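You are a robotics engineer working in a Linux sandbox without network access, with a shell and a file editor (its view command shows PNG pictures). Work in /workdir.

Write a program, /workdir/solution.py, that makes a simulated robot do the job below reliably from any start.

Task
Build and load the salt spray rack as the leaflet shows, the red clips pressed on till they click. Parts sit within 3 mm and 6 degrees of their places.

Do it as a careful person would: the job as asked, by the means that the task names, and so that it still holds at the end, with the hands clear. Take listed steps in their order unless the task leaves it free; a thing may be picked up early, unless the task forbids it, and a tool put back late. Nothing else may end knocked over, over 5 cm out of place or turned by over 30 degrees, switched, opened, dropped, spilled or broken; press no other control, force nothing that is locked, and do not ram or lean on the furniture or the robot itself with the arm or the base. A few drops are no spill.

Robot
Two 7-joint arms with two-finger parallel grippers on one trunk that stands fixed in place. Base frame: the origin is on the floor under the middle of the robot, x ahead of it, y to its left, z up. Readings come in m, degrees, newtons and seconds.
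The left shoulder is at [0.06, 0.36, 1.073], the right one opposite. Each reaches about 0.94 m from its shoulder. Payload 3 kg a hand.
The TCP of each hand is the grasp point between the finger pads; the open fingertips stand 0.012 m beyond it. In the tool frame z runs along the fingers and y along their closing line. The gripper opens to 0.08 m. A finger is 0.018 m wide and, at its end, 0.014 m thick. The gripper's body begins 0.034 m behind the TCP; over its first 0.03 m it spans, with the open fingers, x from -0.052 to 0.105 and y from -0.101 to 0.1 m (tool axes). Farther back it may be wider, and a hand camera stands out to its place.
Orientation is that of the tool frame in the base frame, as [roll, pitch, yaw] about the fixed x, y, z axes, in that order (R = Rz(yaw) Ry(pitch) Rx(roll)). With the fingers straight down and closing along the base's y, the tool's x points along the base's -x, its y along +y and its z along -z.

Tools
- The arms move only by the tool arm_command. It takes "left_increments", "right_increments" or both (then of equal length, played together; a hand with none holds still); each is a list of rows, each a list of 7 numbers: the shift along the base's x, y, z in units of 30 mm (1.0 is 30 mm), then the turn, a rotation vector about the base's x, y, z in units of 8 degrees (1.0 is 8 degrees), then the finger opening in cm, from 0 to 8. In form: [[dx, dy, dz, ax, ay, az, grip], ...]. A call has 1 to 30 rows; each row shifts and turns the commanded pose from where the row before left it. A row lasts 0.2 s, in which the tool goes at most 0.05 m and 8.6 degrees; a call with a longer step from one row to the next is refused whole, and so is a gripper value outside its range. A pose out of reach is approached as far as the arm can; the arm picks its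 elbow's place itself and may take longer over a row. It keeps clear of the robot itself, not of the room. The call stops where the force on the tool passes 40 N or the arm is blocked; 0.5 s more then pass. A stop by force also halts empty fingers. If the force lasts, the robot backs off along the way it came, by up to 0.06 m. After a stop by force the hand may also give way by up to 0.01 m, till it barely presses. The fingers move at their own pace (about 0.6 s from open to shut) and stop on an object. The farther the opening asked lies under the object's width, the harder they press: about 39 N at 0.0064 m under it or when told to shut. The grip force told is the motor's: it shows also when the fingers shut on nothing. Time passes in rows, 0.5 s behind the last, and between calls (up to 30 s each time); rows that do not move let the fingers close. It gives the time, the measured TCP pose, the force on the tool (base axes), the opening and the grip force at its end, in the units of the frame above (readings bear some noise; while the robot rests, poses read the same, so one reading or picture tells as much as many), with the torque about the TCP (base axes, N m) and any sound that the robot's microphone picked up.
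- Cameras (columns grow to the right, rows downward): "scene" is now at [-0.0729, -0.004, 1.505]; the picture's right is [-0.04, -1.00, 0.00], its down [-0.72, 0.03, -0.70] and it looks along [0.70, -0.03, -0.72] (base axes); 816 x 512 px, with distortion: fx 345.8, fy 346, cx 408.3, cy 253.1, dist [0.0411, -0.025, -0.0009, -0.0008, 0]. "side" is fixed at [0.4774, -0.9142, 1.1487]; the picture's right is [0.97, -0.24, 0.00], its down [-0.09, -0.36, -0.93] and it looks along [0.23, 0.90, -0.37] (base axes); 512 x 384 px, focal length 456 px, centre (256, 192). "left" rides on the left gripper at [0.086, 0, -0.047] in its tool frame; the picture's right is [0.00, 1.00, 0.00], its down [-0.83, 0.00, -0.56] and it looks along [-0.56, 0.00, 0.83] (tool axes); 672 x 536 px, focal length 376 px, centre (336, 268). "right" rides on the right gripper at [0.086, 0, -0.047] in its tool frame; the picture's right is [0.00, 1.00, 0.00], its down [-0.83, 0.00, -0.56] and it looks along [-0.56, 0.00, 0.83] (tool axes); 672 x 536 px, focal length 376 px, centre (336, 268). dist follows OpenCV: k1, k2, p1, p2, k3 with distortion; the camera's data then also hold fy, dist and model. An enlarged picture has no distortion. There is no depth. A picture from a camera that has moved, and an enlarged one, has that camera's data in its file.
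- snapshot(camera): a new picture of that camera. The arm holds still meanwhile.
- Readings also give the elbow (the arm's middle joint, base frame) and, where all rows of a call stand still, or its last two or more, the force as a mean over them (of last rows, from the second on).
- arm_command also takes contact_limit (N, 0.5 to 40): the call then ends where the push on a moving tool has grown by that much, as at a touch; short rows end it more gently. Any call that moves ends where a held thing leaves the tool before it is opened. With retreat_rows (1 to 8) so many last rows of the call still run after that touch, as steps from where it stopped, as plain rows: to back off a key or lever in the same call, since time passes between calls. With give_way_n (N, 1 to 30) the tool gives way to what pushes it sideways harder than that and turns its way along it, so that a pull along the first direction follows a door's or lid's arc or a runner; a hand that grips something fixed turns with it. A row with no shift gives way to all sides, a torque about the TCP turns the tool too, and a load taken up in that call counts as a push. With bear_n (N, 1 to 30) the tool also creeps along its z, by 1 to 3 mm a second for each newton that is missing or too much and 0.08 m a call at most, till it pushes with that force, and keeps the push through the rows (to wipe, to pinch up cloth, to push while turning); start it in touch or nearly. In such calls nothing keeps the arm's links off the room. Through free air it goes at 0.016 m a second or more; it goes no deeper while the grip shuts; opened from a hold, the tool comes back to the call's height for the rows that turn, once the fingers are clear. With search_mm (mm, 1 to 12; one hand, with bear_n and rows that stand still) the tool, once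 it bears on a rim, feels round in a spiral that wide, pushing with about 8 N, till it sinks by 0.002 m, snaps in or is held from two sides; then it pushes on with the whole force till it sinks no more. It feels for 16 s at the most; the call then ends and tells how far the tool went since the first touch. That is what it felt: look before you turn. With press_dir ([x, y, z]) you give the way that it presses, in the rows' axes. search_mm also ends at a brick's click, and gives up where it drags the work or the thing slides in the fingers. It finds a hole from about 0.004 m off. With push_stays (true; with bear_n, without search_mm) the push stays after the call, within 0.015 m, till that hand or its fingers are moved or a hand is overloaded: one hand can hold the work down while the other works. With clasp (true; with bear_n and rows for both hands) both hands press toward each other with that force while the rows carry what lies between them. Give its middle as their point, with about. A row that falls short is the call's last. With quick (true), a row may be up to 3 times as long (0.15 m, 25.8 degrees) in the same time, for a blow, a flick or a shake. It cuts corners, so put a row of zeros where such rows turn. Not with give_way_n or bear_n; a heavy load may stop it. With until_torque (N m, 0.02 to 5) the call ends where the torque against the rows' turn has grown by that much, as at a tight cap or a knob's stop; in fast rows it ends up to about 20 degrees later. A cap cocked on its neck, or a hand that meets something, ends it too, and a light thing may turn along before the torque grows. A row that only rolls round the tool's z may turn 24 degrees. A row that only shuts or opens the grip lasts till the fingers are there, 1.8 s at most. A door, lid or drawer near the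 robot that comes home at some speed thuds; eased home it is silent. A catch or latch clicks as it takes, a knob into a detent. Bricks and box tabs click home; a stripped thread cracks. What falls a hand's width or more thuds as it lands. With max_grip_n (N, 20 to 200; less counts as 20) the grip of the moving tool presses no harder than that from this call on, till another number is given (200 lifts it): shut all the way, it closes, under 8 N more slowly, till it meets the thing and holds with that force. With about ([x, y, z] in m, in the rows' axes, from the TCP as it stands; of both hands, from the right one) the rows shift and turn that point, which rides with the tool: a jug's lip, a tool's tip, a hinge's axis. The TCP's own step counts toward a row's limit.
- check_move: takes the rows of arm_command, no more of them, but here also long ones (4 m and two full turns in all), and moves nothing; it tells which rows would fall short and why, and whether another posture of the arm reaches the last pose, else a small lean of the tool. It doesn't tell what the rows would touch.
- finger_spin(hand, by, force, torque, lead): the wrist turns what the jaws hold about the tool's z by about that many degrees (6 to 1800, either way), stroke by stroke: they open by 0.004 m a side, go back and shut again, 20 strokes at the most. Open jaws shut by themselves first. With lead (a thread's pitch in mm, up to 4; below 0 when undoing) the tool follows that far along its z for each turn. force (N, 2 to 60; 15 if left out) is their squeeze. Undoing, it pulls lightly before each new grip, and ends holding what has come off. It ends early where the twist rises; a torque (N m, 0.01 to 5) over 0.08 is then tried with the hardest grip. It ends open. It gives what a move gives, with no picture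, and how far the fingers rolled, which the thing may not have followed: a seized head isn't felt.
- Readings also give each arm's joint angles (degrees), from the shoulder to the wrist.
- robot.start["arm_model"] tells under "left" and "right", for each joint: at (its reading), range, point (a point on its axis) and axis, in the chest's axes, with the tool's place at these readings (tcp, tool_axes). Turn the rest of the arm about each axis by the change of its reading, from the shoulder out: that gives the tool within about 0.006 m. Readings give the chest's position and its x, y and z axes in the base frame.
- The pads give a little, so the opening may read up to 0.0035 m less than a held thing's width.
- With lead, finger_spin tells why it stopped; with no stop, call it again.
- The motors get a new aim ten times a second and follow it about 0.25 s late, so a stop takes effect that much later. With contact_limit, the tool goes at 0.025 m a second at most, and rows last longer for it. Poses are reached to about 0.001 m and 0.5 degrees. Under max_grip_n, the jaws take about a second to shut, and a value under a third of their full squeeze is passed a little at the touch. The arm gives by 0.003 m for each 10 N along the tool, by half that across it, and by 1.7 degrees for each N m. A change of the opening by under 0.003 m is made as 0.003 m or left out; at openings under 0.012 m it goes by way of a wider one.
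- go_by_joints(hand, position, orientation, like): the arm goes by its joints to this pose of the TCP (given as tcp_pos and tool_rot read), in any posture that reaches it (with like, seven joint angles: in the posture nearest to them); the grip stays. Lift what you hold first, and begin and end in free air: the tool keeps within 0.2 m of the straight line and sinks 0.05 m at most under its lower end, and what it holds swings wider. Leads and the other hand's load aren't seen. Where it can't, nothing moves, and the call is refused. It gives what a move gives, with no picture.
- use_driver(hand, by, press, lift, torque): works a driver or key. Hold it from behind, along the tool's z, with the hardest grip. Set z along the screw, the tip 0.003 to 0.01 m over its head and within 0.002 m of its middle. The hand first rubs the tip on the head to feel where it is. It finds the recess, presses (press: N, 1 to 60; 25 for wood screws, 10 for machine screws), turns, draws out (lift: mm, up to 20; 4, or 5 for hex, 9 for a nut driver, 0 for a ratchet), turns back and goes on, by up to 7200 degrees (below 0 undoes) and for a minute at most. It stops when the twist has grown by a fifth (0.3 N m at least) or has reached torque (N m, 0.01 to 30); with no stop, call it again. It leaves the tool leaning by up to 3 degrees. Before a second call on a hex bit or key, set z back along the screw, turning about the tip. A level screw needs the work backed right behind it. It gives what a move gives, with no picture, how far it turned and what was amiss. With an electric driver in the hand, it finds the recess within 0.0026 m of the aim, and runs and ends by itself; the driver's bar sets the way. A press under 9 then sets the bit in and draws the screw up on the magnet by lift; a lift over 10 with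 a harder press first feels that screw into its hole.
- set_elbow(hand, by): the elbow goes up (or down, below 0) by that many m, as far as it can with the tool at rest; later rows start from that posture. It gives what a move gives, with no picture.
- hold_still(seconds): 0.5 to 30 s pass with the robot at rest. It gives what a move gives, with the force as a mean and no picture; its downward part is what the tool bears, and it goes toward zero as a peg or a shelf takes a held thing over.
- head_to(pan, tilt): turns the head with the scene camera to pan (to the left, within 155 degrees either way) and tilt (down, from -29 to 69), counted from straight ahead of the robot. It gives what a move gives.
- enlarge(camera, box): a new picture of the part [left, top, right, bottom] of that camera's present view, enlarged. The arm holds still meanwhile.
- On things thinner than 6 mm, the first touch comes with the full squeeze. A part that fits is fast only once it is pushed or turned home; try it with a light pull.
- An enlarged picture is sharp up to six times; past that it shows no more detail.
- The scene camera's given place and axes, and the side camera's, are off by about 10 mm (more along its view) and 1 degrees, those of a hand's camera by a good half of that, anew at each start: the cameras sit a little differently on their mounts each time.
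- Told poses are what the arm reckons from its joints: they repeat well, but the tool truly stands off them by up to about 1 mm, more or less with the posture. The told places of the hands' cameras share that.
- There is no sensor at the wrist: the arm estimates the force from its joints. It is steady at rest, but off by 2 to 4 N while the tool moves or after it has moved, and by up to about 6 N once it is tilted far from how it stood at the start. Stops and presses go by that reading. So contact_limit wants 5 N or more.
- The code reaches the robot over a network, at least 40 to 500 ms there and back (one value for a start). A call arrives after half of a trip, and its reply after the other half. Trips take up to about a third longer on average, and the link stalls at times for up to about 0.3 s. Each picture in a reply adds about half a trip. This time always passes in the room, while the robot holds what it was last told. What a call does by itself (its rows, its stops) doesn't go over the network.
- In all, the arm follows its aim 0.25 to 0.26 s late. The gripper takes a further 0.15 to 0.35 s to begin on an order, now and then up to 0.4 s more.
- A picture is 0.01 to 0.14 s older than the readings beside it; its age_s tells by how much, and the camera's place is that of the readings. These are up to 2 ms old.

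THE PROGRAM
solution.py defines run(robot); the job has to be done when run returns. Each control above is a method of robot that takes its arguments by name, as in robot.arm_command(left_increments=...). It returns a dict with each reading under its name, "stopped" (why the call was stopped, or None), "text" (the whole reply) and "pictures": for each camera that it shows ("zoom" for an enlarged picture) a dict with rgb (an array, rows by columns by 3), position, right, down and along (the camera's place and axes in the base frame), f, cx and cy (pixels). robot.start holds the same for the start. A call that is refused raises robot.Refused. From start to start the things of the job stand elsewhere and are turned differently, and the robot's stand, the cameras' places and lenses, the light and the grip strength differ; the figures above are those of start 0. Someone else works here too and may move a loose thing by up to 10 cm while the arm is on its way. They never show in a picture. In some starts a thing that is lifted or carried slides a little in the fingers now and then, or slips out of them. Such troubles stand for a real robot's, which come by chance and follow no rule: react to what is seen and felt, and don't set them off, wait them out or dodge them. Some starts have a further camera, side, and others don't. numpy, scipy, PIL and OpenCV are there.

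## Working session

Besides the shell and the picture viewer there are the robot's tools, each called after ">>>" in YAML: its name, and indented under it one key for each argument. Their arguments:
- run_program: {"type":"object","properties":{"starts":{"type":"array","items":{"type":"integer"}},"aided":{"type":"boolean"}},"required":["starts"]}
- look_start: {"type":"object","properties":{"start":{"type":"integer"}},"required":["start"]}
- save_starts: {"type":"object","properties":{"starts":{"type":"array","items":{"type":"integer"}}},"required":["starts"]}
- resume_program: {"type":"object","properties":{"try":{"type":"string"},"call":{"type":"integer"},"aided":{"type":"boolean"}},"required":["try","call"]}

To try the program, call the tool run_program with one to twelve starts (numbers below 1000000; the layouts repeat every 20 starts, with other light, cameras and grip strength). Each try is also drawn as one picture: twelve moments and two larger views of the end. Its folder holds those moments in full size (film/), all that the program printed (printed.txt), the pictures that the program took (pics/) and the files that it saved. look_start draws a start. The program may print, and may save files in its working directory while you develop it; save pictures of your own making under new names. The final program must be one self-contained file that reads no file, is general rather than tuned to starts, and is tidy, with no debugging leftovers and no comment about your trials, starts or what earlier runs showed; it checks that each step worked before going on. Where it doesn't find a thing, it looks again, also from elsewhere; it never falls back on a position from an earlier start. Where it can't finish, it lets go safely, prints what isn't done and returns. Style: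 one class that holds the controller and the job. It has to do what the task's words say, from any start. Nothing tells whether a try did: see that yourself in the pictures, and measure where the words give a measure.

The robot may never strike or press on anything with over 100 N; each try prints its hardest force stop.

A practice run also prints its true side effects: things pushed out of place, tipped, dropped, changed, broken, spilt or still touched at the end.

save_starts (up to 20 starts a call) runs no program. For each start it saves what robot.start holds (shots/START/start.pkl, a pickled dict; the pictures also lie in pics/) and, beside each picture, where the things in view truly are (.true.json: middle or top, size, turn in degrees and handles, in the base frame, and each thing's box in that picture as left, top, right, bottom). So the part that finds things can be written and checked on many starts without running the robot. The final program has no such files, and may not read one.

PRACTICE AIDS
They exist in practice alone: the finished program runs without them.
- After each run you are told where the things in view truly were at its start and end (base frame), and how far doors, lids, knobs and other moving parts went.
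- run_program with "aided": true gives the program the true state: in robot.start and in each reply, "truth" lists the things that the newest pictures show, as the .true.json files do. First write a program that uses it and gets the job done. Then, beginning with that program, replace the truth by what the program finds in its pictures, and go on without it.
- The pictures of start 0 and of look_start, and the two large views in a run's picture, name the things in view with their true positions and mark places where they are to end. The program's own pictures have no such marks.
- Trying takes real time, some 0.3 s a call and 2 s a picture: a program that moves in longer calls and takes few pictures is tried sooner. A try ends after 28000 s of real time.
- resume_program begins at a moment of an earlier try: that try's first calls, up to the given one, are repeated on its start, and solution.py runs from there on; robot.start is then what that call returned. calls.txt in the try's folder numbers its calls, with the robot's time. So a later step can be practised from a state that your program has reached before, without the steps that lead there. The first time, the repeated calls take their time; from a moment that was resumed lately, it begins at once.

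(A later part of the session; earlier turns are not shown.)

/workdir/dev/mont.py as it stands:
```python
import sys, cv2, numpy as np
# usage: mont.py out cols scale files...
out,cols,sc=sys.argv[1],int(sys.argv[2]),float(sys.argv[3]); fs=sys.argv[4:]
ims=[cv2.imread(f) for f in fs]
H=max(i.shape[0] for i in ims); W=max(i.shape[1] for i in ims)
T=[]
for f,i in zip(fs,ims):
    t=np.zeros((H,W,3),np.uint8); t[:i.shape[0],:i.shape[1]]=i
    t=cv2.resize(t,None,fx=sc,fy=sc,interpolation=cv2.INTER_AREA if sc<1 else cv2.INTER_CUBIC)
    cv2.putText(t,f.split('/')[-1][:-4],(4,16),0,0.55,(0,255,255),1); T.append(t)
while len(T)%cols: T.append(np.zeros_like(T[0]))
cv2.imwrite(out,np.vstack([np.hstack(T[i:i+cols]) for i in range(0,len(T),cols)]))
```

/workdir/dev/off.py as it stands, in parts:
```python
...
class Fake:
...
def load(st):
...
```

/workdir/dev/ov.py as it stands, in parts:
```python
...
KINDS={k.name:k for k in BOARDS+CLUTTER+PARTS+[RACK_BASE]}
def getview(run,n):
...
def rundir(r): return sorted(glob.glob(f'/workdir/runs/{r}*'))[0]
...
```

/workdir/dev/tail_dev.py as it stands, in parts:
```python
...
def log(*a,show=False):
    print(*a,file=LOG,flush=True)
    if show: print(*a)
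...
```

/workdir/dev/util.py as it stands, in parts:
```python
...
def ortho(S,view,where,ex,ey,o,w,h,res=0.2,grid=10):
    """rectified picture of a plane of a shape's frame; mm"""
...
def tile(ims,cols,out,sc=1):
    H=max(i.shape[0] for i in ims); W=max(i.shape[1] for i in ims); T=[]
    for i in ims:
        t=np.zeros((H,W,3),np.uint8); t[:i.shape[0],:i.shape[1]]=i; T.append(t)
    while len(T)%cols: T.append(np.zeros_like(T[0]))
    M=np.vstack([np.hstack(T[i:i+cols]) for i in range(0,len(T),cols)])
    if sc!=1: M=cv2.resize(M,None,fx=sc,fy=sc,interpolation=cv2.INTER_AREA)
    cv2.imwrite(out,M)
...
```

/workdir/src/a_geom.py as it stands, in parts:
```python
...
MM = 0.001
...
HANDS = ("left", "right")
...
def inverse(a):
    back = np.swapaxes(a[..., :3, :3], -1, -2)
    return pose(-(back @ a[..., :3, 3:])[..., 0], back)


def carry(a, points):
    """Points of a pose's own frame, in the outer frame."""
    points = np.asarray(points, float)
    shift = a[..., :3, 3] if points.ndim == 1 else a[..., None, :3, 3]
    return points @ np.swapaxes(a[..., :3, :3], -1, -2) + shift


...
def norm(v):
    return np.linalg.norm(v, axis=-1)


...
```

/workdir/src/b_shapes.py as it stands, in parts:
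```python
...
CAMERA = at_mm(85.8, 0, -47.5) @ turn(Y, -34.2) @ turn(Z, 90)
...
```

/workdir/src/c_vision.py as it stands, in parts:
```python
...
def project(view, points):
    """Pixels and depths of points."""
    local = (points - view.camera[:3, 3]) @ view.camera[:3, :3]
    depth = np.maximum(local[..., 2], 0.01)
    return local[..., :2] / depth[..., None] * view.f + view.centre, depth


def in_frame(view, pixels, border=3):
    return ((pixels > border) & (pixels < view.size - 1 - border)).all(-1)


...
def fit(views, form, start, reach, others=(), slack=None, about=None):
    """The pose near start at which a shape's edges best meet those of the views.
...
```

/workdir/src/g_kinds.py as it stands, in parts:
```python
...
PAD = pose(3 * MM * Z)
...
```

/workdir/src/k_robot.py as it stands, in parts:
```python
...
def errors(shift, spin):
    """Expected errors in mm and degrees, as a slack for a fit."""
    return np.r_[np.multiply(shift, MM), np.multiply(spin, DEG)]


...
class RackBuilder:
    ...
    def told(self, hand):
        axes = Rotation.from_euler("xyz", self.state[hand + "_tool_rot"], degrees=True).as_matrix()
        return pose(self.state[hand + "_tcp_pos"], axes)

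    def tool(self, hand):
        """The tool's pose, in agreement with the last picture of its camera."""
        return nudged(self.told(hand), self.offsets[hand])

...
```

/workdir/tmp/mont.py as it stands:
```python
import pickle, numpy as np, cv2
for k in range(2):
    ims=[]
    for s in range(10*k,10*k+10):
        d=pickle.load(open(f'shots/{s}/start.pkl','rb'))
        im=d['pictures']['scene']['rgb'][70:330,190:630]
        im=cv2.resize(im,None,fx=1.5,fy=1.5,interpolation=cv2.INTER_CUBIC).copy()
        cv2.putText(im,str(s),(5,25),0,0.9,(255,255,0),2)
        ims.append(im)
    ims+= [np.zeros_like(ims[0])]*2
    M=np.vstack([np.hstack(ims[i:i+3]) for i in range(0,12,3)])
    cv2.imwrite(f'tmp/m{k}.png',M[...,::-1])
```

View /workdir/tmp/a.png

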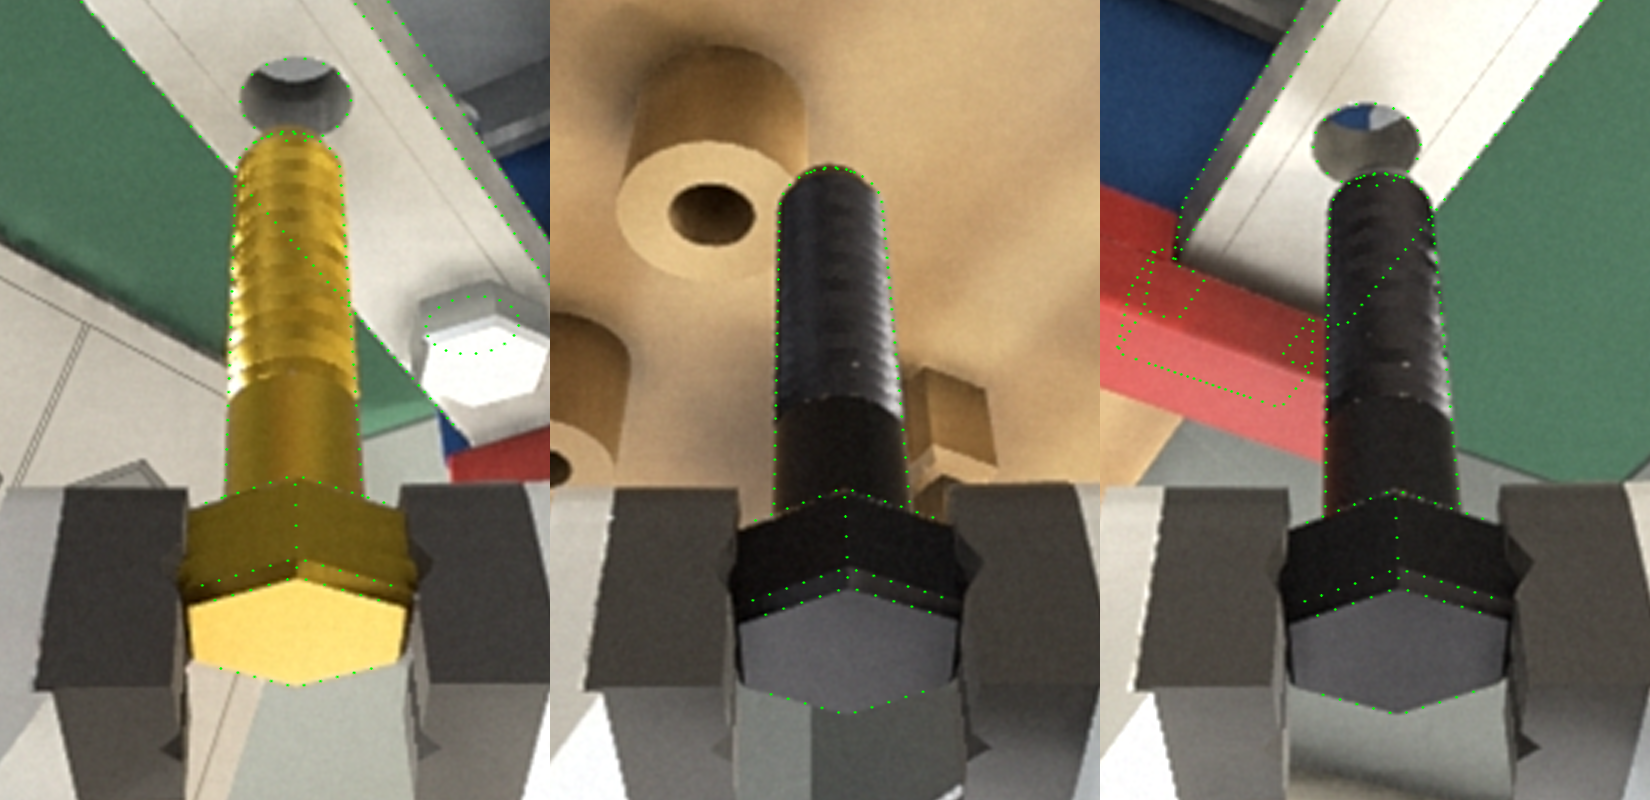

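```bash
cd /workdir; cat runs/010_start0/log.txt runs/011_start0/log.txt | grep "arm_c r" | awk -F'pos' '{print $1, $2}' | sed -E 's/ +F .* j / j /; s/\|.*//; s/arm_c r//' | awk 'NR%2==0' | cut -c1-110 | head -60; cat dev/t17.py dev/t9.py
```

```text
  #20 51s  n=23    [0.6626, 0.0139, 0.9533] j [15, 37, 22, 86, -17, 60, 81] 
  #24 60s  n=18    [0.6992, -0.1516, 0.9511] j [-21, 30, 42, 110, -39, 35, -61] 
  #28 70s  n=13    [0.6537, -0.2116, 0.9889] j [-37, 16, 53, 125, -66, 33, -160] 
  #32 79s  n=20    [0.7276, -0.4946, 1.0028] j [-42, 32, 38, 90, -19, 65, -97] 
  #36 119s  n=29    [0.6273, 0.2439, 0.8513] j [32, 72, 38, 48, -60, 64, -103] 
  #39 124s  n=1 {'max_grip_n': 200}   [0.6293, 0.2427, 0.8083] j [34, 76, 37, 45, -60, 61, -104] 
  #42 133s  n=21    [0.7677, -0.1351, 0.8422] j [-15, 54, 41, 90, -62, 39, -125] 
  #45 138s  n=10 {'contact_limit': 10}   [0.7662, -0.1351, 0.8142] j [-14, 56, 38, 90, -65, 36, -123] 
  #47 142s  n=5    [0.7657, -0.1351, 0.8582] j [-16, 52, 41, 92, -61, 38, -126] 
  #50 152s  n=8    [0.419, -0.4509, 1.0726] j [-58, -41, 40, 148, 27, 69, 23] 
  #93 259s  n=8 {'contact_limit': 7}   [0.6681, 0.1037, 0.7622] j [12, 75, 46, 60, -52, 64, -34] 
  #95 263s  n=10    [0.6682, 0.1042, 0.8123] j [11, 70, 47, 62, -50, 66, -34] 
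  #99 273s  n=9 {'contact_limit': 6}   [0.5823, -0.0725, 0.7595] j [-17, 54, 48, 110, -65, 48, -50] 
  #101 276s  n=5    [0.582, -0.0733, 0.7959] j [-19, 50, 51, 112, -62, 50, -51] 
  #142 407s  n=30    [0.5994, 0.0447, 0.8722] j [-104, -54, 142, 85, -18, 66, -58] 
  #145 414s  n=18 {'contact_limit': 7}   [0.6066, 0.0649, 0.7862] j [-105, -68, 142, 74, -12, 65, -62] 
  #147 418s  n=10    [0.6068, 0.0647, 0.8363] j [-104, -62, 141, 77, -14, 67, -64] 
  #151 427s  n=5    [0.7664, 0.0354, 0.8508] j [-116, -65, 138, 83, 32, 14, 23] 
  #153 433s  n=16 {'contact_limit': 30}   [0.7652, 0.0366, 0.8395] j [-116, -66, 138, 82, 32, 12, 23] 
  #155 437s  n=1    [0.7652, 0.0362, 0.8397] j [-116, -66, 138, 82, 33, 12, 22] 
  #158 446s  n=16    [0.7689, -0.295, 0.8344] j [-145, -62, 135, 72, 41, 72, -14] 
  #161 450s  n=1 {'max_grip_n': 200}   [0.7682, -0.2948, 0.8046] j [-144, -66, 133, 72, 46, 72, -15] 
  #164 461s  n=30    [0.794, -0.0006, 0.894] j [-133, -66, 140, 54, 36, 62, -165] 
  #167 464s  n=4    [0.7957, 0.0, 0.8898] j [-134, -68, 140, 50, 35, 63, -164] 
  #169 469s  n=1    [0.7965, 0.0004, 0.8548] j [-133, -72, 137, 50, 39, 61, -165] 
  #172 479s  n=26    [0.6218, -0.2215, 0.8339] j [-103, -54, 115, 119, 69, 51, -47] 
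  #175 483s  n=1 {'max_grip_n': 200}   [0.6222, -0.2206, 0.8032] j [-106, -56, 119, 118, 73, 48, -51] 
  #178 490s  n=14    [0.7949, -0.0498, 0.8931] j [-131, -70, 125, 54, 56, 73, -56] 
  #181 498s  n=20 {'contact_limit': 10}   [0.7942, -0.0504, 0.8422] j [-132, -74, 126, 53, 58, 70, -56] 
  #183 501s  n=4    [0.7941, -0.0501, 0.8724] j [-132, -72, 125, 54, 57, 72, -56] 
  #187 510s  n=8 {'contact_limit': 7}   [0.6662, -0.277, 0.8018] j [-113, -67, 113, 107, 73, 62, 29] 
  #189 514s  n=10    [0.6665, -0.2772, 0.8521] j [-111, -64, 109, 109, 68, 65, 29] 
  #193 521s  n=4    [0.793, -0.098, 0.8878] j [-129, -74, 114, 57, 64, 79, 59] 
  #195 525s  n=4    [0.7923, -0.0983, 0.8929] j [-130, -74, 113, 57, 64, 80, 60] 
  #197 529s  n=7    [0.7924, -0.0972, 0.8932] j [-129, -74, 113, 57, 64, 79, 59] 
  #200 534s  n=20 {'contact_limit': 10}   [0.7925, -0.098, 0.8822] j [-129, -75, 114, 58, 64, 79, 59] 
  #202 537s  n=5    [0.7924, -0.0984, 0.9229] j [-129, -72, 112, 56, 63, 82, 60] 
  #205 542s  n=4    [0.7928, -0.0978, 0.8877] j [-129, -75, 113, 57, 64, 79, 59] 
  #207 545s  n=4    [0.7925, -0.0973, 0.8928] j [-129, -74, 113, 58, 64, 79, 59] 
  #209 550s  n=7    [0.7916, -0.0981, 0.8932] j [-128, -74, 113, 58, 65, 79, 59] 
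  #212 554s  n=20 {'contact_limit': 10}   [0.7927, -0.0978, 0.8823] j [-129, -75, 113, 58, 65, 78, 59] 
  #214 557s  n=5    [0.7925, -0.0985, 0.9235] j [-130, -73, 112, 56, 63, 83, 60] 
  #217 562s  n=4    [0.7929, -0.098, 0.8875] j [-129, -75, 113, 58, 65, 79, 59] 
  #219 566s  n=4    [0.7926, -0.099, 0.8933] j [-129, -74, 112, 58, 65, 80, 59] 
  #221 570s  n=7    [0.7933, -0.0991, 0.8933] j [-129, -74, 112, 57, 65, 80, 59] 
  #224 575s  n=20 {'contact_limit': 10}   [0.7929, -0.0975, 0.8821] j [-129, -75, 113, 58, 65, 79, 59] 
  #226 578s  n=5    [0.7926, -0.0983, 0.9227] j [-129, -72, 111, 57, 64, 82, 60] 
  #229 583s  n=4    [0.793, -0.0977, 0.8875] j [-129, -75, 112, 58, 65, 79, 59] 
  #231 586s  n=4    [0.7927, -0.0985, 0.893] j [-129, -74, 112, 58, 65, 80, 59] 
  #233 590s  n=7    [0.793, -0.0976, 0.8935] j [-129, -75, 112, 58, 65, 80, 59] 
  #236 595s  n=19 {'contact_limit': 10}   [0.793, -0.0976, 0.8822] j [-129, -75, 113, 58, 66, 79, 59] 
  #238 598s  n=5    [0.7927, -0.098, 0.9232] j [-129, -73, 111, 57, 64, 82, 60] 
  #241 603s  n=5    [0.7933, -0.0976, 0.8874] j [-129, -75, 112, 58, 66, 79, 58] 
  #243 607s  n=4    [0.7929, -0.0976, 0.8933] j [-129, -75, 112, 57, 65, 80, 59] 
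  #245 611s  n=7    [0.793, -0.0983, 0.8936] j [-128, -75, 112, 58, 66, 79, 59] 
  #248 615s  n=19 {'contact_limit': 10}   [0.7934, -0.098, 0.8821] j [-129, -76, 112, 58, 66, 79, 59] 
  #250 619s  n=5    [0.7932, -0.0984, 0.923] j [-129, -73, 111, 57, 65, 82, 60] 
from off import *
D=[]; R=[]; PV=[]
for st in map(int,sys.argv[1:]):
    b,views=load(st); s='%2d'%st; pv=[]
    for k,h in enumerate(HANDS):
        vs=views[8*k:8*k+4]; res=[]
        for z in (0,-12,12):
            base=Record(shape=BASE,pose=b.base.pose); b.cameras[h].pose=at_mm(0,0,z)
            for v in vs: v.sway.pose=np.eye(4); v.camera=v.told@v.lens.pose
            adjust(vs,[base],(12,8,5,3,2,1.3)); res.append((support(vs,BASE,base.pose),base,b.cameras[h].pose))
        _,base,m0=max(res,key=lambda r:r[0]); b.cameras[h].pose=m0
        pv.append(pad_view(vs)); m1=b.cameras[h].pose
        adjust(vs,[base],(4,3,2,1.3,1),pv[-1:])
        m2=b.cameras[h].pose; D.append(between(np.eye(4),m2)/np.repeat([MM,DEG],3))
        s+=' | %s %s shift %s base %s sup %.2f pad %.2f'%(h[0],np.round([r[0] for r in res],2),(between(m0,m1)[:3]*1000).round(1),np.round((base.pose[:3,3]-np.round(base.pose[:3,3],2))*1000,1),support(vs,BASE,base.pose),support(pv[-1:],OPEN_PADS,np.eye(4)))
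        se=seen_edges(pv[-1],OPEN_PADS,np.eye(4))
        if len(se.at)==len(OPEN_PADS.edges.at):
            o,tr=find_edges(pv[-1],se,1.5*MM); k=np.abs(o).argmin(1); R.append(o[np.arange(len(o)),k]/se.scale*1000*np.sign(se.normal@[0.01,1]))
    print(s,flush=True); PV+=pv
print(np.mean(D,0).round(2),np.std(D,0).round(2))
if R:
  R=np.median(R,0); i=0
  for ends in PAD_LINES:
    n=max(1,round(norm(np.subtract(*ends)))); print(ends,np.median(R[i:i+n]).round(2),np.median(R[i+n:i+2*n]).round(2)); i+=2*n
from off import *
for st in map(int,sys.argv[1:]):
    b,views,pv=calibrated(st); t0=time.process_time(); log=[]
    orig=b.candidates
    def cand(kind,views):
        for s,w in orig(kind,views):
            log.append((kind.name,s)); yield s,w
    b.candidates=cand
    for kind in BOARDS: b.find_fixture(kind,views)
    adjust(views,b.things,(5,3,2,1.3,1),pv)
    for kind in CLUTTER: b.find_fixture(kind,views)
    t1=time.process_time()
    b.find_parts(PARTS,views)
    print('start',st,'time %.0f %.0f'%(t1-t0,time.process_time()-t1),'missing',[k.name for k in BOARDS+CLUTTER+PARTS if b.missing(k)])
    last=None; s=''
    for n,x in log: s+=(' | '+n[:6] if n!=last else '')+' %.0f'%(100*x); last=n
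    print('  ',s)
    bad,errs=compare(st,b.things); print('   mean err %.1f'%np.mean(errs),flush=True)
    pickle.dump([(t.kind.name,t.pose) for t in b.things],open(f'/workdir/tmp/things{st}.pkl','wb'))
```

```bash
cd /workdir/dev; cat > t20.py <<'E'
from ov import *
def reslant(v,mode):
    rgb=v.rgb
    if mode=='log': light=np.log(rgb+40); div=1
    elif mode=='max': light=rgb; div=cv2.dilate(rgb,np.ones((7,7),np.uint8))+30
    elif mode=='max2': light=rgb**2/2; div=(cv2.dilate(rgb,np.ones((7,7),np.uint8))+15)**2
    elif mode=='blur': light=rgb; div=cv2.GaussianBlur(rgb,(0,0),6)+40
    gx,gy=(cv2.Sobel(light,cv2.CV_32F,*d,scale=1/8)/div for d in((1,0),(0,1)))
    v.slant=np.dstack([(gx*gx-gy*gy).sum(2),2*(gx*gy).sum(2)]); v.faint=max(0.008,3*np.sqrt(np.percentile(norm(v.slant[::3,::3]),40)))
for run,ns in (('011',(163,166,177,179,190,192,204,119,121,135,148,150)),('010',(41,43,56,58,69,71,82,84))):
  run=rundir(run)
  for n in ns:
    if not os.path.exists(f'{run}/v{n}.fits'): continue
    v,d,things,fits=getview(run,n); tool=v.told@inverse(CAMERA)
    for w,k,p in fits:
        if w=='held':
            s='%d %-6s'%(n,k[:6]); form=KINDS[k].shape
            ref=carry(inverse(p)@tool@PAD,np.zeros(3))
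            for mode in('log','blur','max','max2'):
                reslant(v,mode); q=p
                for _ in range(2): q,sh=fit([v],form,q,2*MM,[],errors((30,30,30),(10,10,10)),tool@PAD)
                s+=' | %s %s %.2f'%(mode,np.round((carry(inverse(tool)@q,ref)-PAD[:3,3])*1000,1),sh)
            print(s,'%.4f'%v.faint)
E
OMP_NUM_THREADS=1 python t20.py; ls ../runs/010_start0/*.fits | xargs -n1 basename | tr '\n' ' '
```

```text
163 zinc b | log [ 0.  0. -0.] 0.87 | blur [-0.  0.  0.] 0.87 | max [-0.1  0.   0.1] 0.87 | max2 [-0.2  0.   0.1] 0.86 0.0237
166 zinc b | log [-0.2  0.   0.1] 0.88 | blur [-0.4  0.   0.2] 0.88 | max [-0.4  0.   0.3] 0.88 | max2 [-0.5  0.   0.3] 0.86 0.0213
177 yellow | log [ 0. -0.  0.] 0.89 | blur [-0.2  0.   0.1] 0.89 | max [-0.2  0.   0.1] 0.89 | max2 [-0.2  0.   0.2] 0.88 0.0249
179 yellow | log [-0.1  0.   0.1] 0.88 | blur [ 0.1 -0.  -0.1] 0.89 | max [ 0.3 -0.  -0.2] 0.90 | max2 [ 0.5 -0.  -0.3] 0.90 0.0190
190 black  | log [-0.  0.  0.] 0.82 | blur [ 0.  0. -0.] 0.82 | max [ 0.1  0.  -0.1] 0.83 | max2 [ 0.2  0.  -0.1] 0.88 0.0256
192 black  | log [-0.1  0.   0.1] 0.88 | blur [ 0.3 -0.  -0.2] 0.88 | max [ 0.2 -0.  -0.1] 0.88 | max2 [ 0.9 -0.  -0.5] 0.89 0.0225
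204 black  | log [-0.1  0.   0. ] 0.89 | blur [ 0.4 -0.  -0.2] 0.89 | max [ 0.4 -0.  -0.2] 0.89 | max2 [ 0.9 -0.  -0.6] 0.88 0.0229
119 clip   | log [ 0.1 -0.  -0.1] 0.82 | blur [-0. -0. -0.] 0.82 | max [-0.2 -0.   0.1] 0.82 | max2 [-0.5 -0.1  0.2] 0.83 0.0143
121 clip   | log [-0.1 -0.1  0.1] 0.83 | blur [ 0.2 -0.2 -0.1] 0.83 | max [ 0.2 -0.2 -0.1] 0.83 | max2 [ 0.4 -0.2 -0.1] 0.83 0.0184
135 clip   | log [ 0.   0.1 -0. ] 0.92 | blur [ 0.   0.1 -0.1] 0.91 | max [-0.   0.1 -0.1] 0.91 | max2 [-0.  -0.  -0.2] 0.91 0.0090
148 clip   | log [-0.1 -0.1  0.1] 0.83 | blur [-0.2 -0.1  0.1] 0.83 | max [-0.3 -0.   0.1] 0.83 | max2 [-0.6  0.1  0.2] 0.83 0.0231
150 clip   | log [-0.  -0.1  0. ] 0.83 | blur [-0.  -0.1  0.1] 0.85 | max [ 0.  -0.1  0.1] 0.85 | max2 [ 0.  -0.1  0.1] 0.85 0.0212
41 cheek  | log [-0. -0.  0.] 0.87 | blur [-0.  0. -0.] 0.87 | max [-0.   0.  -0.1] 0.87 | max2 [-0.   0.  -0.1] 0.87 0.0192
43 cheek  | log [ 0.  0. -0.] 0.86 | blur [-0.1  0.   0. ] 0.86 | max [-0.1  0.1  0. ] 0.86 | max2 [-0.2  0.1  0.1] 0.86 0.0197
56 cheek  | log [-0.1 -0.   0.1] 0.95 | blur [ 0.3  0.  -0.2] 0.95 | max [ 0.4 -0.  -0.3] 0.94 | max2 [ 0.8 -0.  -0.7] 0.94 0.0152
58 cheek  | log [ 0. -0. -0.] 0.95 | blur [ 0.2  0.1 -0.2] 0.95 | max [ 0.2  0.1 -0.2] 0.95 | max2 [ 0.3  0.2 -0.3] 0.95 0.0150
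69 bar    | log [-0. -0. -0.] 0.89 | blur [-0.  -0.   0.1] 0.89 | max [-0.  -0.   0.1] 0.89 | max2 [-0.1 -0.   0.2] 0.91 0.0161
71 bar    | log [ 0.  0. -0.] 0.90 | blur [-0.  0.  0.] 0.91 | max [-0.   0.1  0.1] 0.91 | max2 [-0.1  0.1  0.2] 0.92 0.0171
82 bar    | log [-0.   0.1 -0. ] 0.93 | blur [-0.   0.1  0. ] 0.93 | max [-0.   0.1  0. ] 0.93 | max2 [-0.1  0.2  0.1] 0.92 0.0156
84 bar    | log [ 0.   0.1 -0. ] 0.92 | blur [-0.   0.1  0. ] 0.92 | max [-0.  0.  0.] 0.92 | max2 [-0.   0.1  0.1] 0.91 0.0158
v37.fits v41.fits v43.fits v48.fits v52.fits v56.fits v58.fits v63.fits v65.fits v69.fits v71.fits v76.fits v78.fits v82.fits v84.fits v89.fits 
```

```bash
cd /workdir; grep -A1 -E "#(12[2-8]|15[1-6]|194) " runs/011_start0/log.txt | grep "#" | cut -c1-420
```

```text
  #122 347s arm_c l n=5  pos [0.7668, -0.1343, 0.8524] F [-1.3, 0.3, -0.8] op 0.0157 gf 39.0 j [60, 71, -38, 64, 3, 19, 54] |  
  #123 349s arm_c l n=7 {'contact_limit': 10} pos [0.7661, -0.1336, 0.8412] F [0.2, 0.8, 2.5] op 0.0157 gf 38.9 j [60, 73, -39, 64, 3, 18, 54] |  
  #124 353s arm_c l n=16 {'contact_limit': 30} pos [0.7664, -0.1358, 0.8409] F [-0.1, 2.7, 22.5] op 0.0157 gf 39.1 j [60, 73, -39, 63, 3, 18, 55] |  
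  #125 355s arm_c l n=3  pos [0.7664, -0.1348, 0.8409] F [-1.2, 1.3, 25.0] op 0.0157 gf 38.5 j [60, 73, -38, 63, 3, 19, 54] |  
  #126 357s arm_c l n=1  pos [0.7665, -0.1352, 0.8411] F [-2.1, 0.0, 2.1] op 0.0237 gf 0.0 j [60, 73, -38, 63, 3, 19, 54] |  
  #127 359s arm_c l n=4  pos [0.7653, -0.131, 0.8547] F [-0.9, -0.6, 0.1] op 0.0237 gf 0.0 j [60, 70, -38, 66, 3, 19, 53] |  
  #128 look l off [-0.6  0.1  0.4] [-0.  -0.1 -0. ]
  #151 427s arm_c r n=5  pos [0.7664, 0.0354, 0.8508] F [0.3, 0.5, -0.7] op 0.0157 gf 38.6 j [-116, -65, 138, 83, 32, 14, 23] |  
  #152 429s arm_c r n=7 {'contact_limit': 10} pos [0.7657, 0.0352, 0.8405] F [0.0, 0.6, 3.4] op 0.0157 gf 39.1 j [-116, -66, 138, 82, 32, 12, 22] |  
  #153 433s arm_c r n=16 {'contact_limit': 30} pos [0.7652, 0.0366, 0.8395] F [-7.2, -2.4, 25.0] op 0.0157 gf 38.7 j [-116, -66, 138, 82, 32, 12, 23] |  heard: snap
  #154 435s arm_c r n=3  pos [0.7653, 0.0365, 0.8395] F [-9.5, -0.8, 26.4] op 0.0157 gf 38.9 j [-116, -66, 138, 82, 32, 12, 23] |  
  #155 437s arm_c r n=1  pos [0.7652, 0.0362, 0.8397] F [0.8, 0.5, 0.0] op 0.0237 gf 0.1 j [-116, -66, 138, 82, 33, 12, 22] |  
  #156 439s arm_c r n=4  pos [0.7676, 0.0328, 0.8541] F [1.4, 1.0, 0.1] op 0.0237 gf 0.0 j [-116, -65, 137, 82, 32, 15, 22] |  
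  #157 look r off [0.5 0.8 0.2] [ 0. -0.  0.]
  #194 523s arm_c r n=20 {'contact_limit': 10} pos [0.7932, -0.0983, 0.8824] F [1.6, 1.2, 0.2] op 0.017 gf 38.9 j [-129, -75, 114, 57, 64, 78, 59] | stopped in row 6 (right hand): the force on the tool changed by as much as was asked; the commanded pose now lies on the row's line, as far along as the tool got stopped in row 6 (right hand): the force on the tool changed by as much as was asked; the commanded pose now 
```

```bash
cd /workdir; wc -l runs/011_start0/calls.txt; sed -n '1,3p;118,126p' runs/011_start0/calls.txt | cut -c1-200
```

```text
250 runs/011_start0/calls.txt
1 0.2 s enlarge
2 4.0 s arm_command
3 7.9 s arm_command
118 339.6 s arm_command
119 339.9 s enlarge
120 344.6 s arm_command
121 344.9 s enlarge
122 347.1 s arm_command
123 349.3 s arm_command
124 353.3 s arm_command
125 354.7 s arm_command
126 357.0 s arm_command
```

```bash
cd /workdir; cat > solution.py <<'E'
import numpy as np
def show(tag,r,h='left'):
    extra=[l for l in r['text'].split('\n') if not l.startswith(('left_','right_','left ','right ','time','chest','head'))]
    print(tag,'%.1f'%r['time'],r[h+'_tcp_pos'],r[h+'_tool_rot'],r[h+'_wrist_force'],r[h+'_torque'],r[h+'_opening'],r['stopped'],' '.join(extra)[:400],[k for k in r if not k.startswith(('left','right'))] if 'snap' in r['text'] else '')
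def run(robot):
    show('s',robot.start)
    for f in (15,22,26,30):
        r=robot.arm_command(left_increments=[[0,0,0,0,0,0,0]]*8,bear_n=f,press_dir=[0,0,-1]); show('bear %d'%f,r)
        if 'snap' in r['text']: break
    r=robot.hold_still(seconds=0.5); show('still',r)
    for k in range(6):
        r=robot.arm_command(left_increments=[[0,0,-1/30,0,0,0,0]]*4+[[0]*7]*2); show('plain',r)
        if r['stopped']: break
    r=robot.hold_still(seconds=0.5); show('still',r)
    r=robot.arm_command(left_increments=[[0,0,0,0,0,0,2.4]]); show('open',r)
    r=robot.arm_command(left_increments=[[0,0,0.33,0,0,0,2.4]]*3+[[0,0,0,0,0,0,2.4]]); show('up30',r)
E
```

```text
(no output)
```

>>> resume_program:
  try: "011_start0"
  call: 123

```text
start 0: the program ran to its end; ended at 369 s after 10 calls; force stops 1, the hardest at 42 N; side effects: none; picture: runs/012_start0/film.png
truly, at the start (base frame, m): rack cheek middle [0.638, 0.307, 0.785], turned -96.0 degrees; hanger bar middle [0.738, 0.211, 0.764], turned -96.0 degrees; rack cheek middle [0.631, 0.243, 0.785], turned -96.0 degrees; hanger bar middle [0.796, 0.204, 0.764], turned -96.0 degrees; zinc sample bolt middle [0.768, -0.295, 0.774], turned -30.0 degrees; zinc sample bolt middle [0.614, -0.454, 0.748], turned -28.0 degrees; passivated sample bolt middle [0.622, -0.22, 0.774], turned -70.0 degrees; passivated sample bolt middle [0.712, -0.19, 0.766], turned -168.0 degrees; oxide sample bolt middle [0.666, -0.277, 0.774], turned -150.0 degrees; oxide sample bolt middle [0.863, -0.39, 0.766], turned 131.0 degrees; fog collector middle [0.735, -0.24, 0.778], turned -90.0 degrees; fog funnel middle [0.579, -0.4, 0.779], turned 87.0 degrees; reference panel middle [0.735, -0.378, 0.783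], turned -90.0 degrees; locking clip middle [0.888, 0.232, 0.748], turned 79.0 degrees; locking clip middle [0.663, 0.131, 0.756], turned -5.0 degrees; frame board middle [0.694, 0.216, 0.751], turned -96.0 degrees
truly, at the end (base frame, m): rack cheek middle [0.768, 0.035, 0.792], turned -90.0 degrees; hanger bar middle [0.743, -0.05, 0.823], turned -90.0 degrees; rack cheek middle [0.769, -0.135, 0.791], turned -90.0 degrees; hanger bar middle [0.795, -0.05, 0.823], turned -90.0 degrees; zinc sample bolt middle [0.768, -0.295, 0.774], turned -30.0 degrees; zinc sample bolt middle [0.614, -0.454, 0.748], turned -28.0 degrees; passivated sample bolt middle [0.622, -0.22, 0.774], turned -70.0 degrees; passivated sample bolt middle [0.712, -0.19, 0.766], turned -168.0 degrees; oxide sample bolt middle [0.666, -0.277, 0.774], turned -150.0 degrees; oxide sample bolt middle [0.863, -0.39, 0.766], turned 131.0 degrees; fog collector middle [0.735, -0.24, 0.778], turned -90.0 degrees; fog funnel middle [0.579, -0.4, 0.779], turned 87.0 degrees; reference panel middle [0.735, -0.378, 0.783], turned -90.0 degrees; locking clip middle [0.888, 0.232, 0.748], turned 79.0 degrees; locking clip middle [0.769, -0.135, 0.83], turned -90.0 degrees; rack base middle [0.74, -0.05, 0.757], turned -90.0 degrees
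s 349.3 [0.7659, -0.1336, 0.8412] [-178.9, 45.4, -179.6] [0.2, 0.8, 2.5] [-0.27, 0.11, 0.08] 0.0157 None  
bear 15 351.7 [0.7664, -0.135, 0.8413] [-178.6, 45.7, -179.5] [-1.5, 2.5, 14.0] [-0.28, 0.16, 0.0] 0.0157 None  
bear 22 354.1 [0.7664, -0.1357, 0.8409] [-178.3, 46.0, -179.3] [-1.1, 2.6, 21.4] [-0.28, 0.09, -0.02] 0.0157 None  
bear 26 356.5 [0.7664, -0.136, 0.8408] [-178.2, 46.1, -179.2] [-1.2, 2.8, 25.9] [-0.25, 0.14, 0.04] 0.0157 None  
bear 30 358.9 [0.7663, -0.1358, 0.8398] [-178.8, 45.7, -179.7] [-4.9, 5.1, 29.5] [0.15, 0.29, 0.25] 0.0154 None heard: snap ['stopped', 'text', 'time', 'chest position', 'chest axes', 'head pan, tilt', 'heard', 'pictures']
still 360.2 [0.7663, -0.1359, 0.8398] [-178.8, 45.7, -179.7] [-4.8, 5.1, 29.4] [0.14, 0.28, 0.24] 0.0154 None  
plain 362.3 [0.7663, -0.1361, 0.8397] [-178.7, 45.9, -179.6] [-6.0, 5.4, 35.1] [0.15, 0.24, 0.23] 0.0154 None  
plain 363.6 [0.7665, -0.1359, 0.8399] [-178.9, 45.9, -179.7] [-6.4, 1.6, 3.5] [-0.02, 0.05, 0.21] 0.0154 stopped in row 3 (left hand): the force on the tool passed its limit at 42 N (the readings are from after the stop); the commanded pose is now the measured one stops so far: 1, the hardest at 42 N stopped in row 3 (left hand): the force on the tool passed its limit at 42 N (the readings are from after the stop); the commanded pose is now the measured one 
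still 364.9 [0.7665, -0.136, 0.8399] [-178.9, 45.9, -179.7] [-4.9, 1.5, 3.4] [-0.02, 0.03, 0.21] 0.0154 None stops so far: 1, the hardest at 42 N 
open 367.1 [0.7664, -0.1359, 0.8399] [-178.9, 45.9, -179.7] [-1.7, -0.6, -0.5] [-0.14, -0.04, 0.17] 0.0234 None stops so far: 1, the hardest at 42 N 
up30 368.7 [0.7671, -0.1367, 0.8685] [-179.0, 45.9, -179.7] [-0.4, 0.6, -0.1] [-0.14, 0.16, 0.02] 0.0234 None stops so far: 1, the hardest at 42 N
```

```bash
cd /workdir/dev; OMP_NUM_THREADS=1 python ov.py 011 92 96 98 104 108 110 2>&1 | tail -5
```

```text
(no output)
```

View /workdir/tmp/a.png

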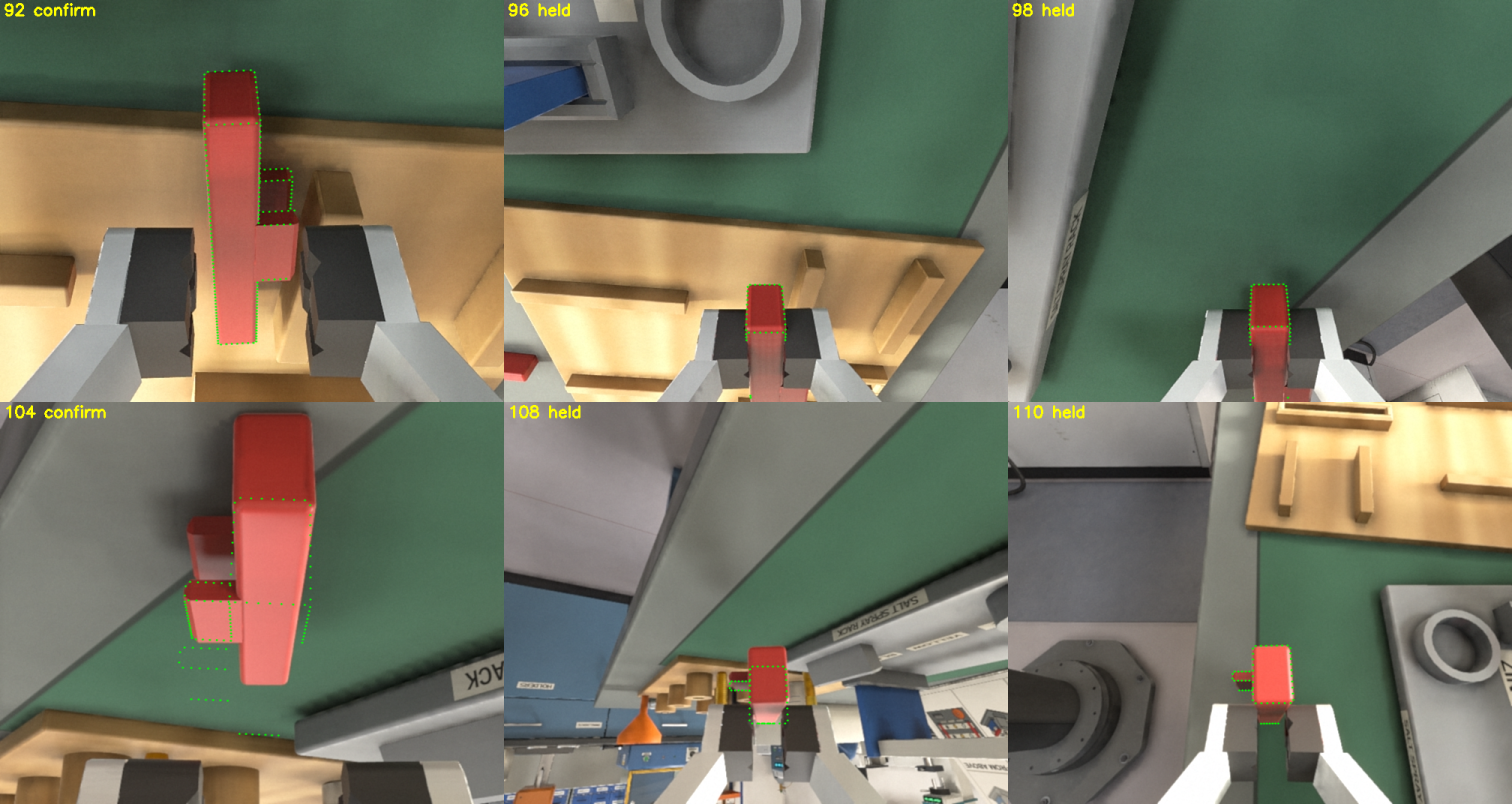

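```bash
cd /workdir; ls pics | head; ls tmp | head -80; ls runs/002_start1/pics | head -30
```

```text
a.png
b.png
cfg.json
m0.png
m1.png
mont.py
o1.txt
o2.txt
pads.pkl
summ.py
things0.pkl
things1.pkl
things10.pkl
things11.pkl
things12.pkl
things13.pkl
things14.pkl
things15.pkl
things16.pkl
things17.pkl
things18.pkl
things19.pkl
things2.pkl
things3.pkl
things4.pkl
things5.pkl
things6.pkl
things7.pkl
things8.pkl
things9.pkl
000_left.json
000_left.png
000_right.json
000_right.png
000_scene.json
000_scene.png
000_side.json
000_side.png
001_zoom.json
001_zoom.png
002_zoom.json
002_zoom.png
003_zoom.json
003_zoom.png
```

```bash
cd /workdir; for d in runs/00[2-6]*; do echo $d $(ls $d/pics/*.png | wc -l); done; python dev/mont.py tmp/a.png 2 1.0 runs/002_start1/pics/001_zoom.png runs/002_start1/pics/002_zoom.png runs/002_start1/pics/003_zoom.png; cat runs/002_start1/solution.py | head -30
```

```text
runs/002_start1 7
runs/003_start1 32
runs/004_start17 37
runs/005_start17 8
runs/006_start0 21
runs/006_start1 21
import numpy as np, cv2, pickle
def run(robot):
    def save(n,r,k):
        cv2.imwrite(n+'.png', r['pictures'][k]['rgb'][...,::-1])
    print(robot.start.keys())
    print(robot.start.get('truth'))
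    r=robot.enlarge(camera='scene',box=[345,105,475,205])
    print(r['text']); print({k:(v if k!='rgb' else v.shape) for k,v in r['pictures']['zoom'].items()})
    save('leaf',r,'zoom')
    r=robot.enlarge(camera='scene',box=[345,110,410,160]); save('leaf1',r,'zoom')
    r=robot.enlarge(camera='scene',box=[410,110,475,160]); save('leaf2',r,'zoom')
    r=robot.arm_command(left_increments=[[0,0,0.5,0,0,0,8]])
    print(r.keys()); print(r['text']); print(r['pictures'].keys())
```

View /workdir/tmp/a.png

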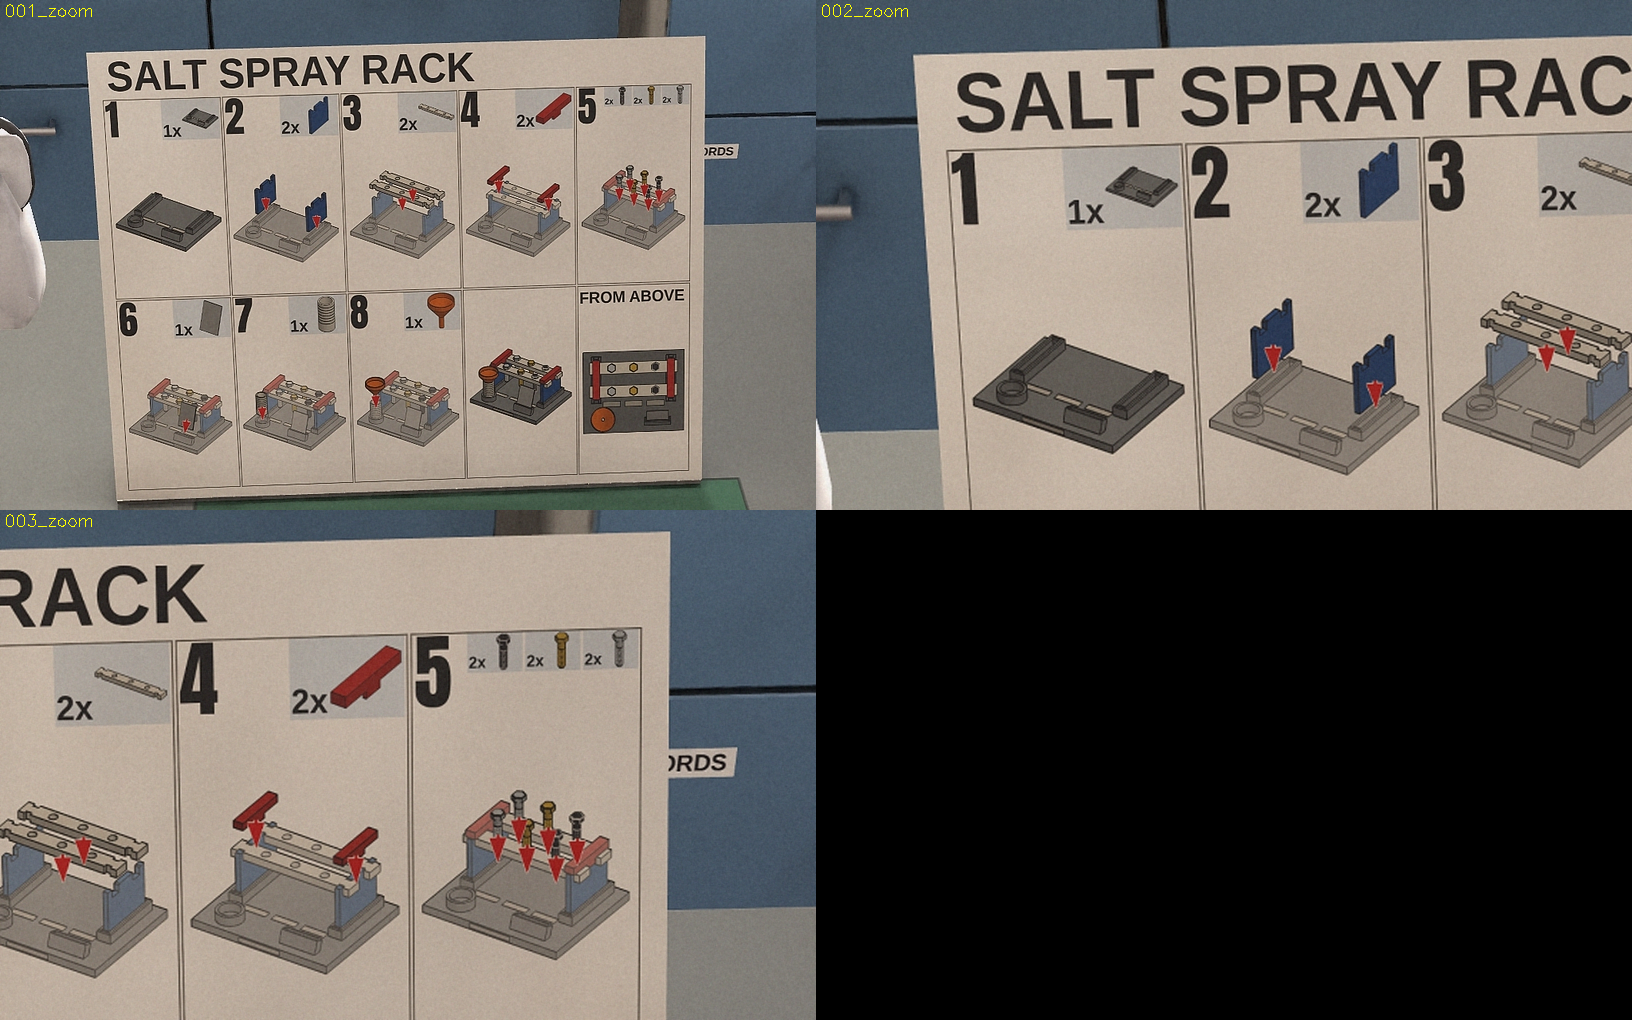

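```bash
cd /workdir/dev; cat > t21.py <<'E'
from off import *
ims=[]
for st in range(20):
    b,views=load(st); best=None
    for v in views[:4]+views[8:12]:
        p=project(v,carry(b.base.pose,np.array([(-26,y,15) for y in(-70,70)])*MM))[0]
        s=v.camera[2,2]*-1-(p[:,1].max()>380)-(~in_frame(v,p)).any()
        if best is None or s>best[0]: best=(s,v)
    im=ortho(S,best[1],b.base.pose,(0,-1,0),(-1,0,0),(-26,0,15),170,34,0.55,0); cv2.putText(im,str(st),(0,12),0,0.45,(0,255,255),1); ims.append(im)
tile(ims,4,'/workdir/tmp/a.png')
E
OMP_NUM_THREADS=1 python t21.py
```

```text
Traceback (most recent call last):
  File "/workdir/dev/t21.py", line 4, in <module>
    b,views=load(st); best=None
            ~~~~^^^^
  File "/workdir/dev/off.py", line 11, in load
    b=RackBuilder(Fake(d['start']))
  File "<string>", line 1039, in __init__
KeyError: 'pictures'
```

View /workdir/tmp/a.png

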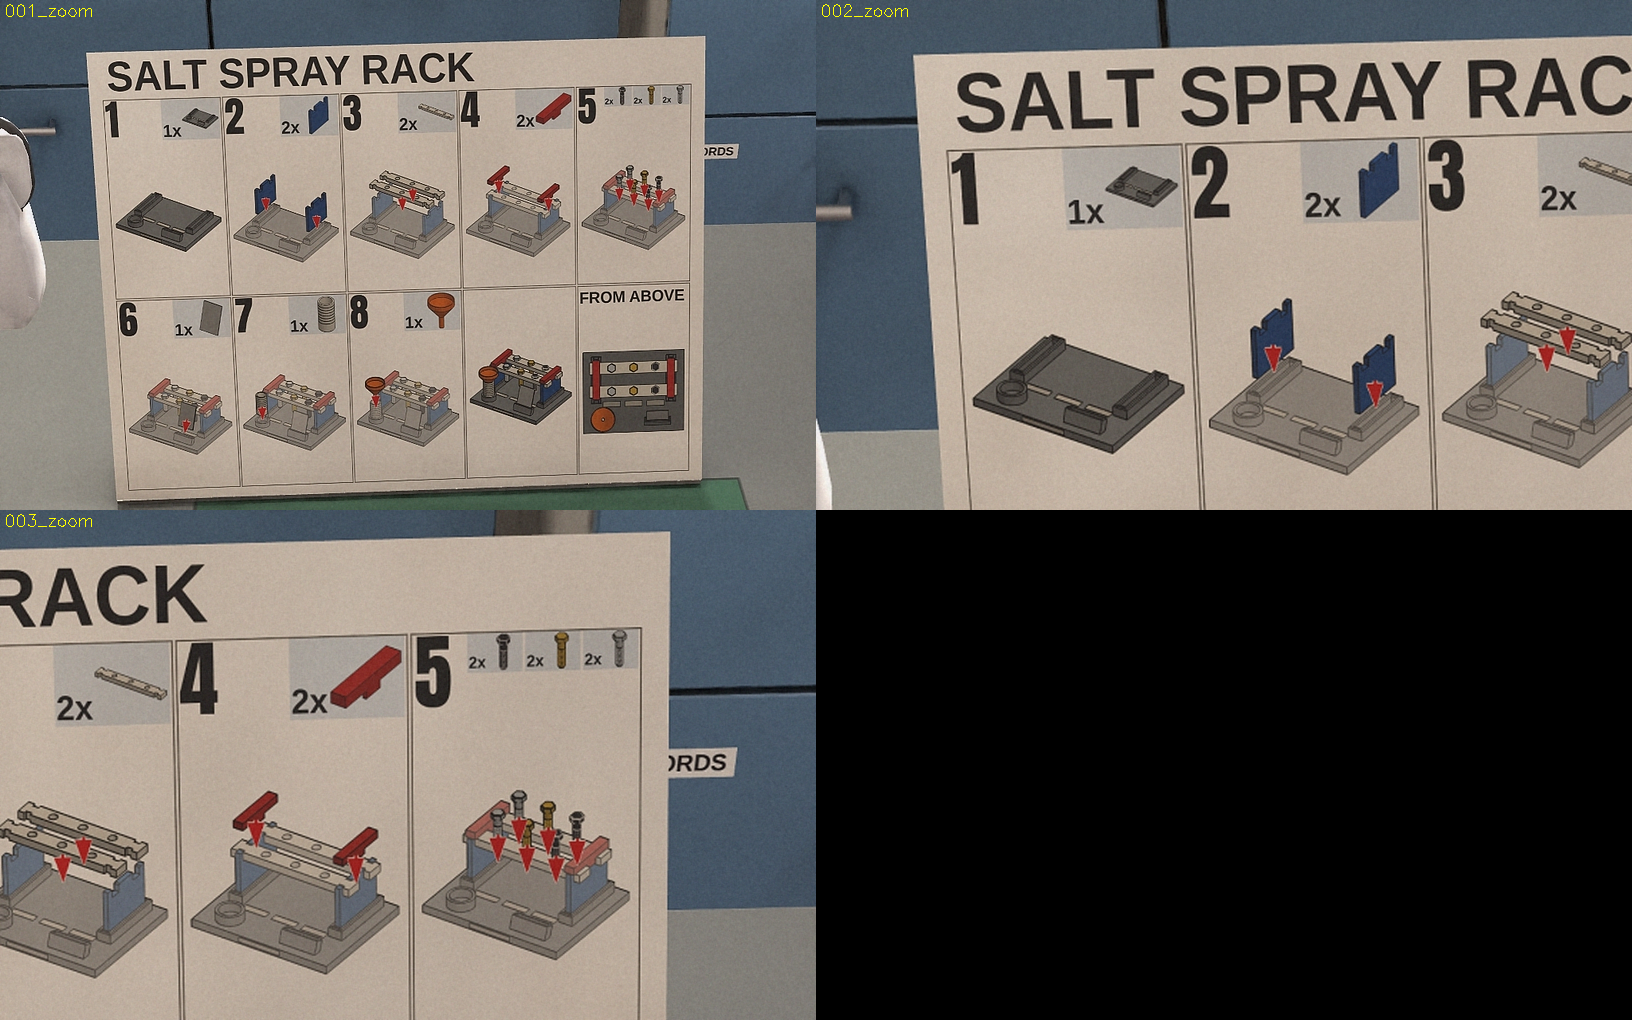

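```bash
cd /workdir/dev; python - <<'E'
s=open('off.py').read()
s=s.replace("b=RackBuilder(Fake(d['start']))\n    for h in HANDS: b.lenses[h]=Record(pose=d['cams'][h]['mount'],grey=d['cams'][h]['grey'])","b=RackBuilder(Fake(pickle.load(open(f'/workdir/shots/{st}/start.pkl','rb'))))\n    for h in HANDS: b.lenses[h]=Record(pose=d['cams'][h]['mount'],grey=d['cams'][h]['grey'],f=b.lenses[h].f)")
open('off.py','w').write(s)
E
OMP_NUM_THREADS=1 python t21.py && echo ok
```

```text
ok
```

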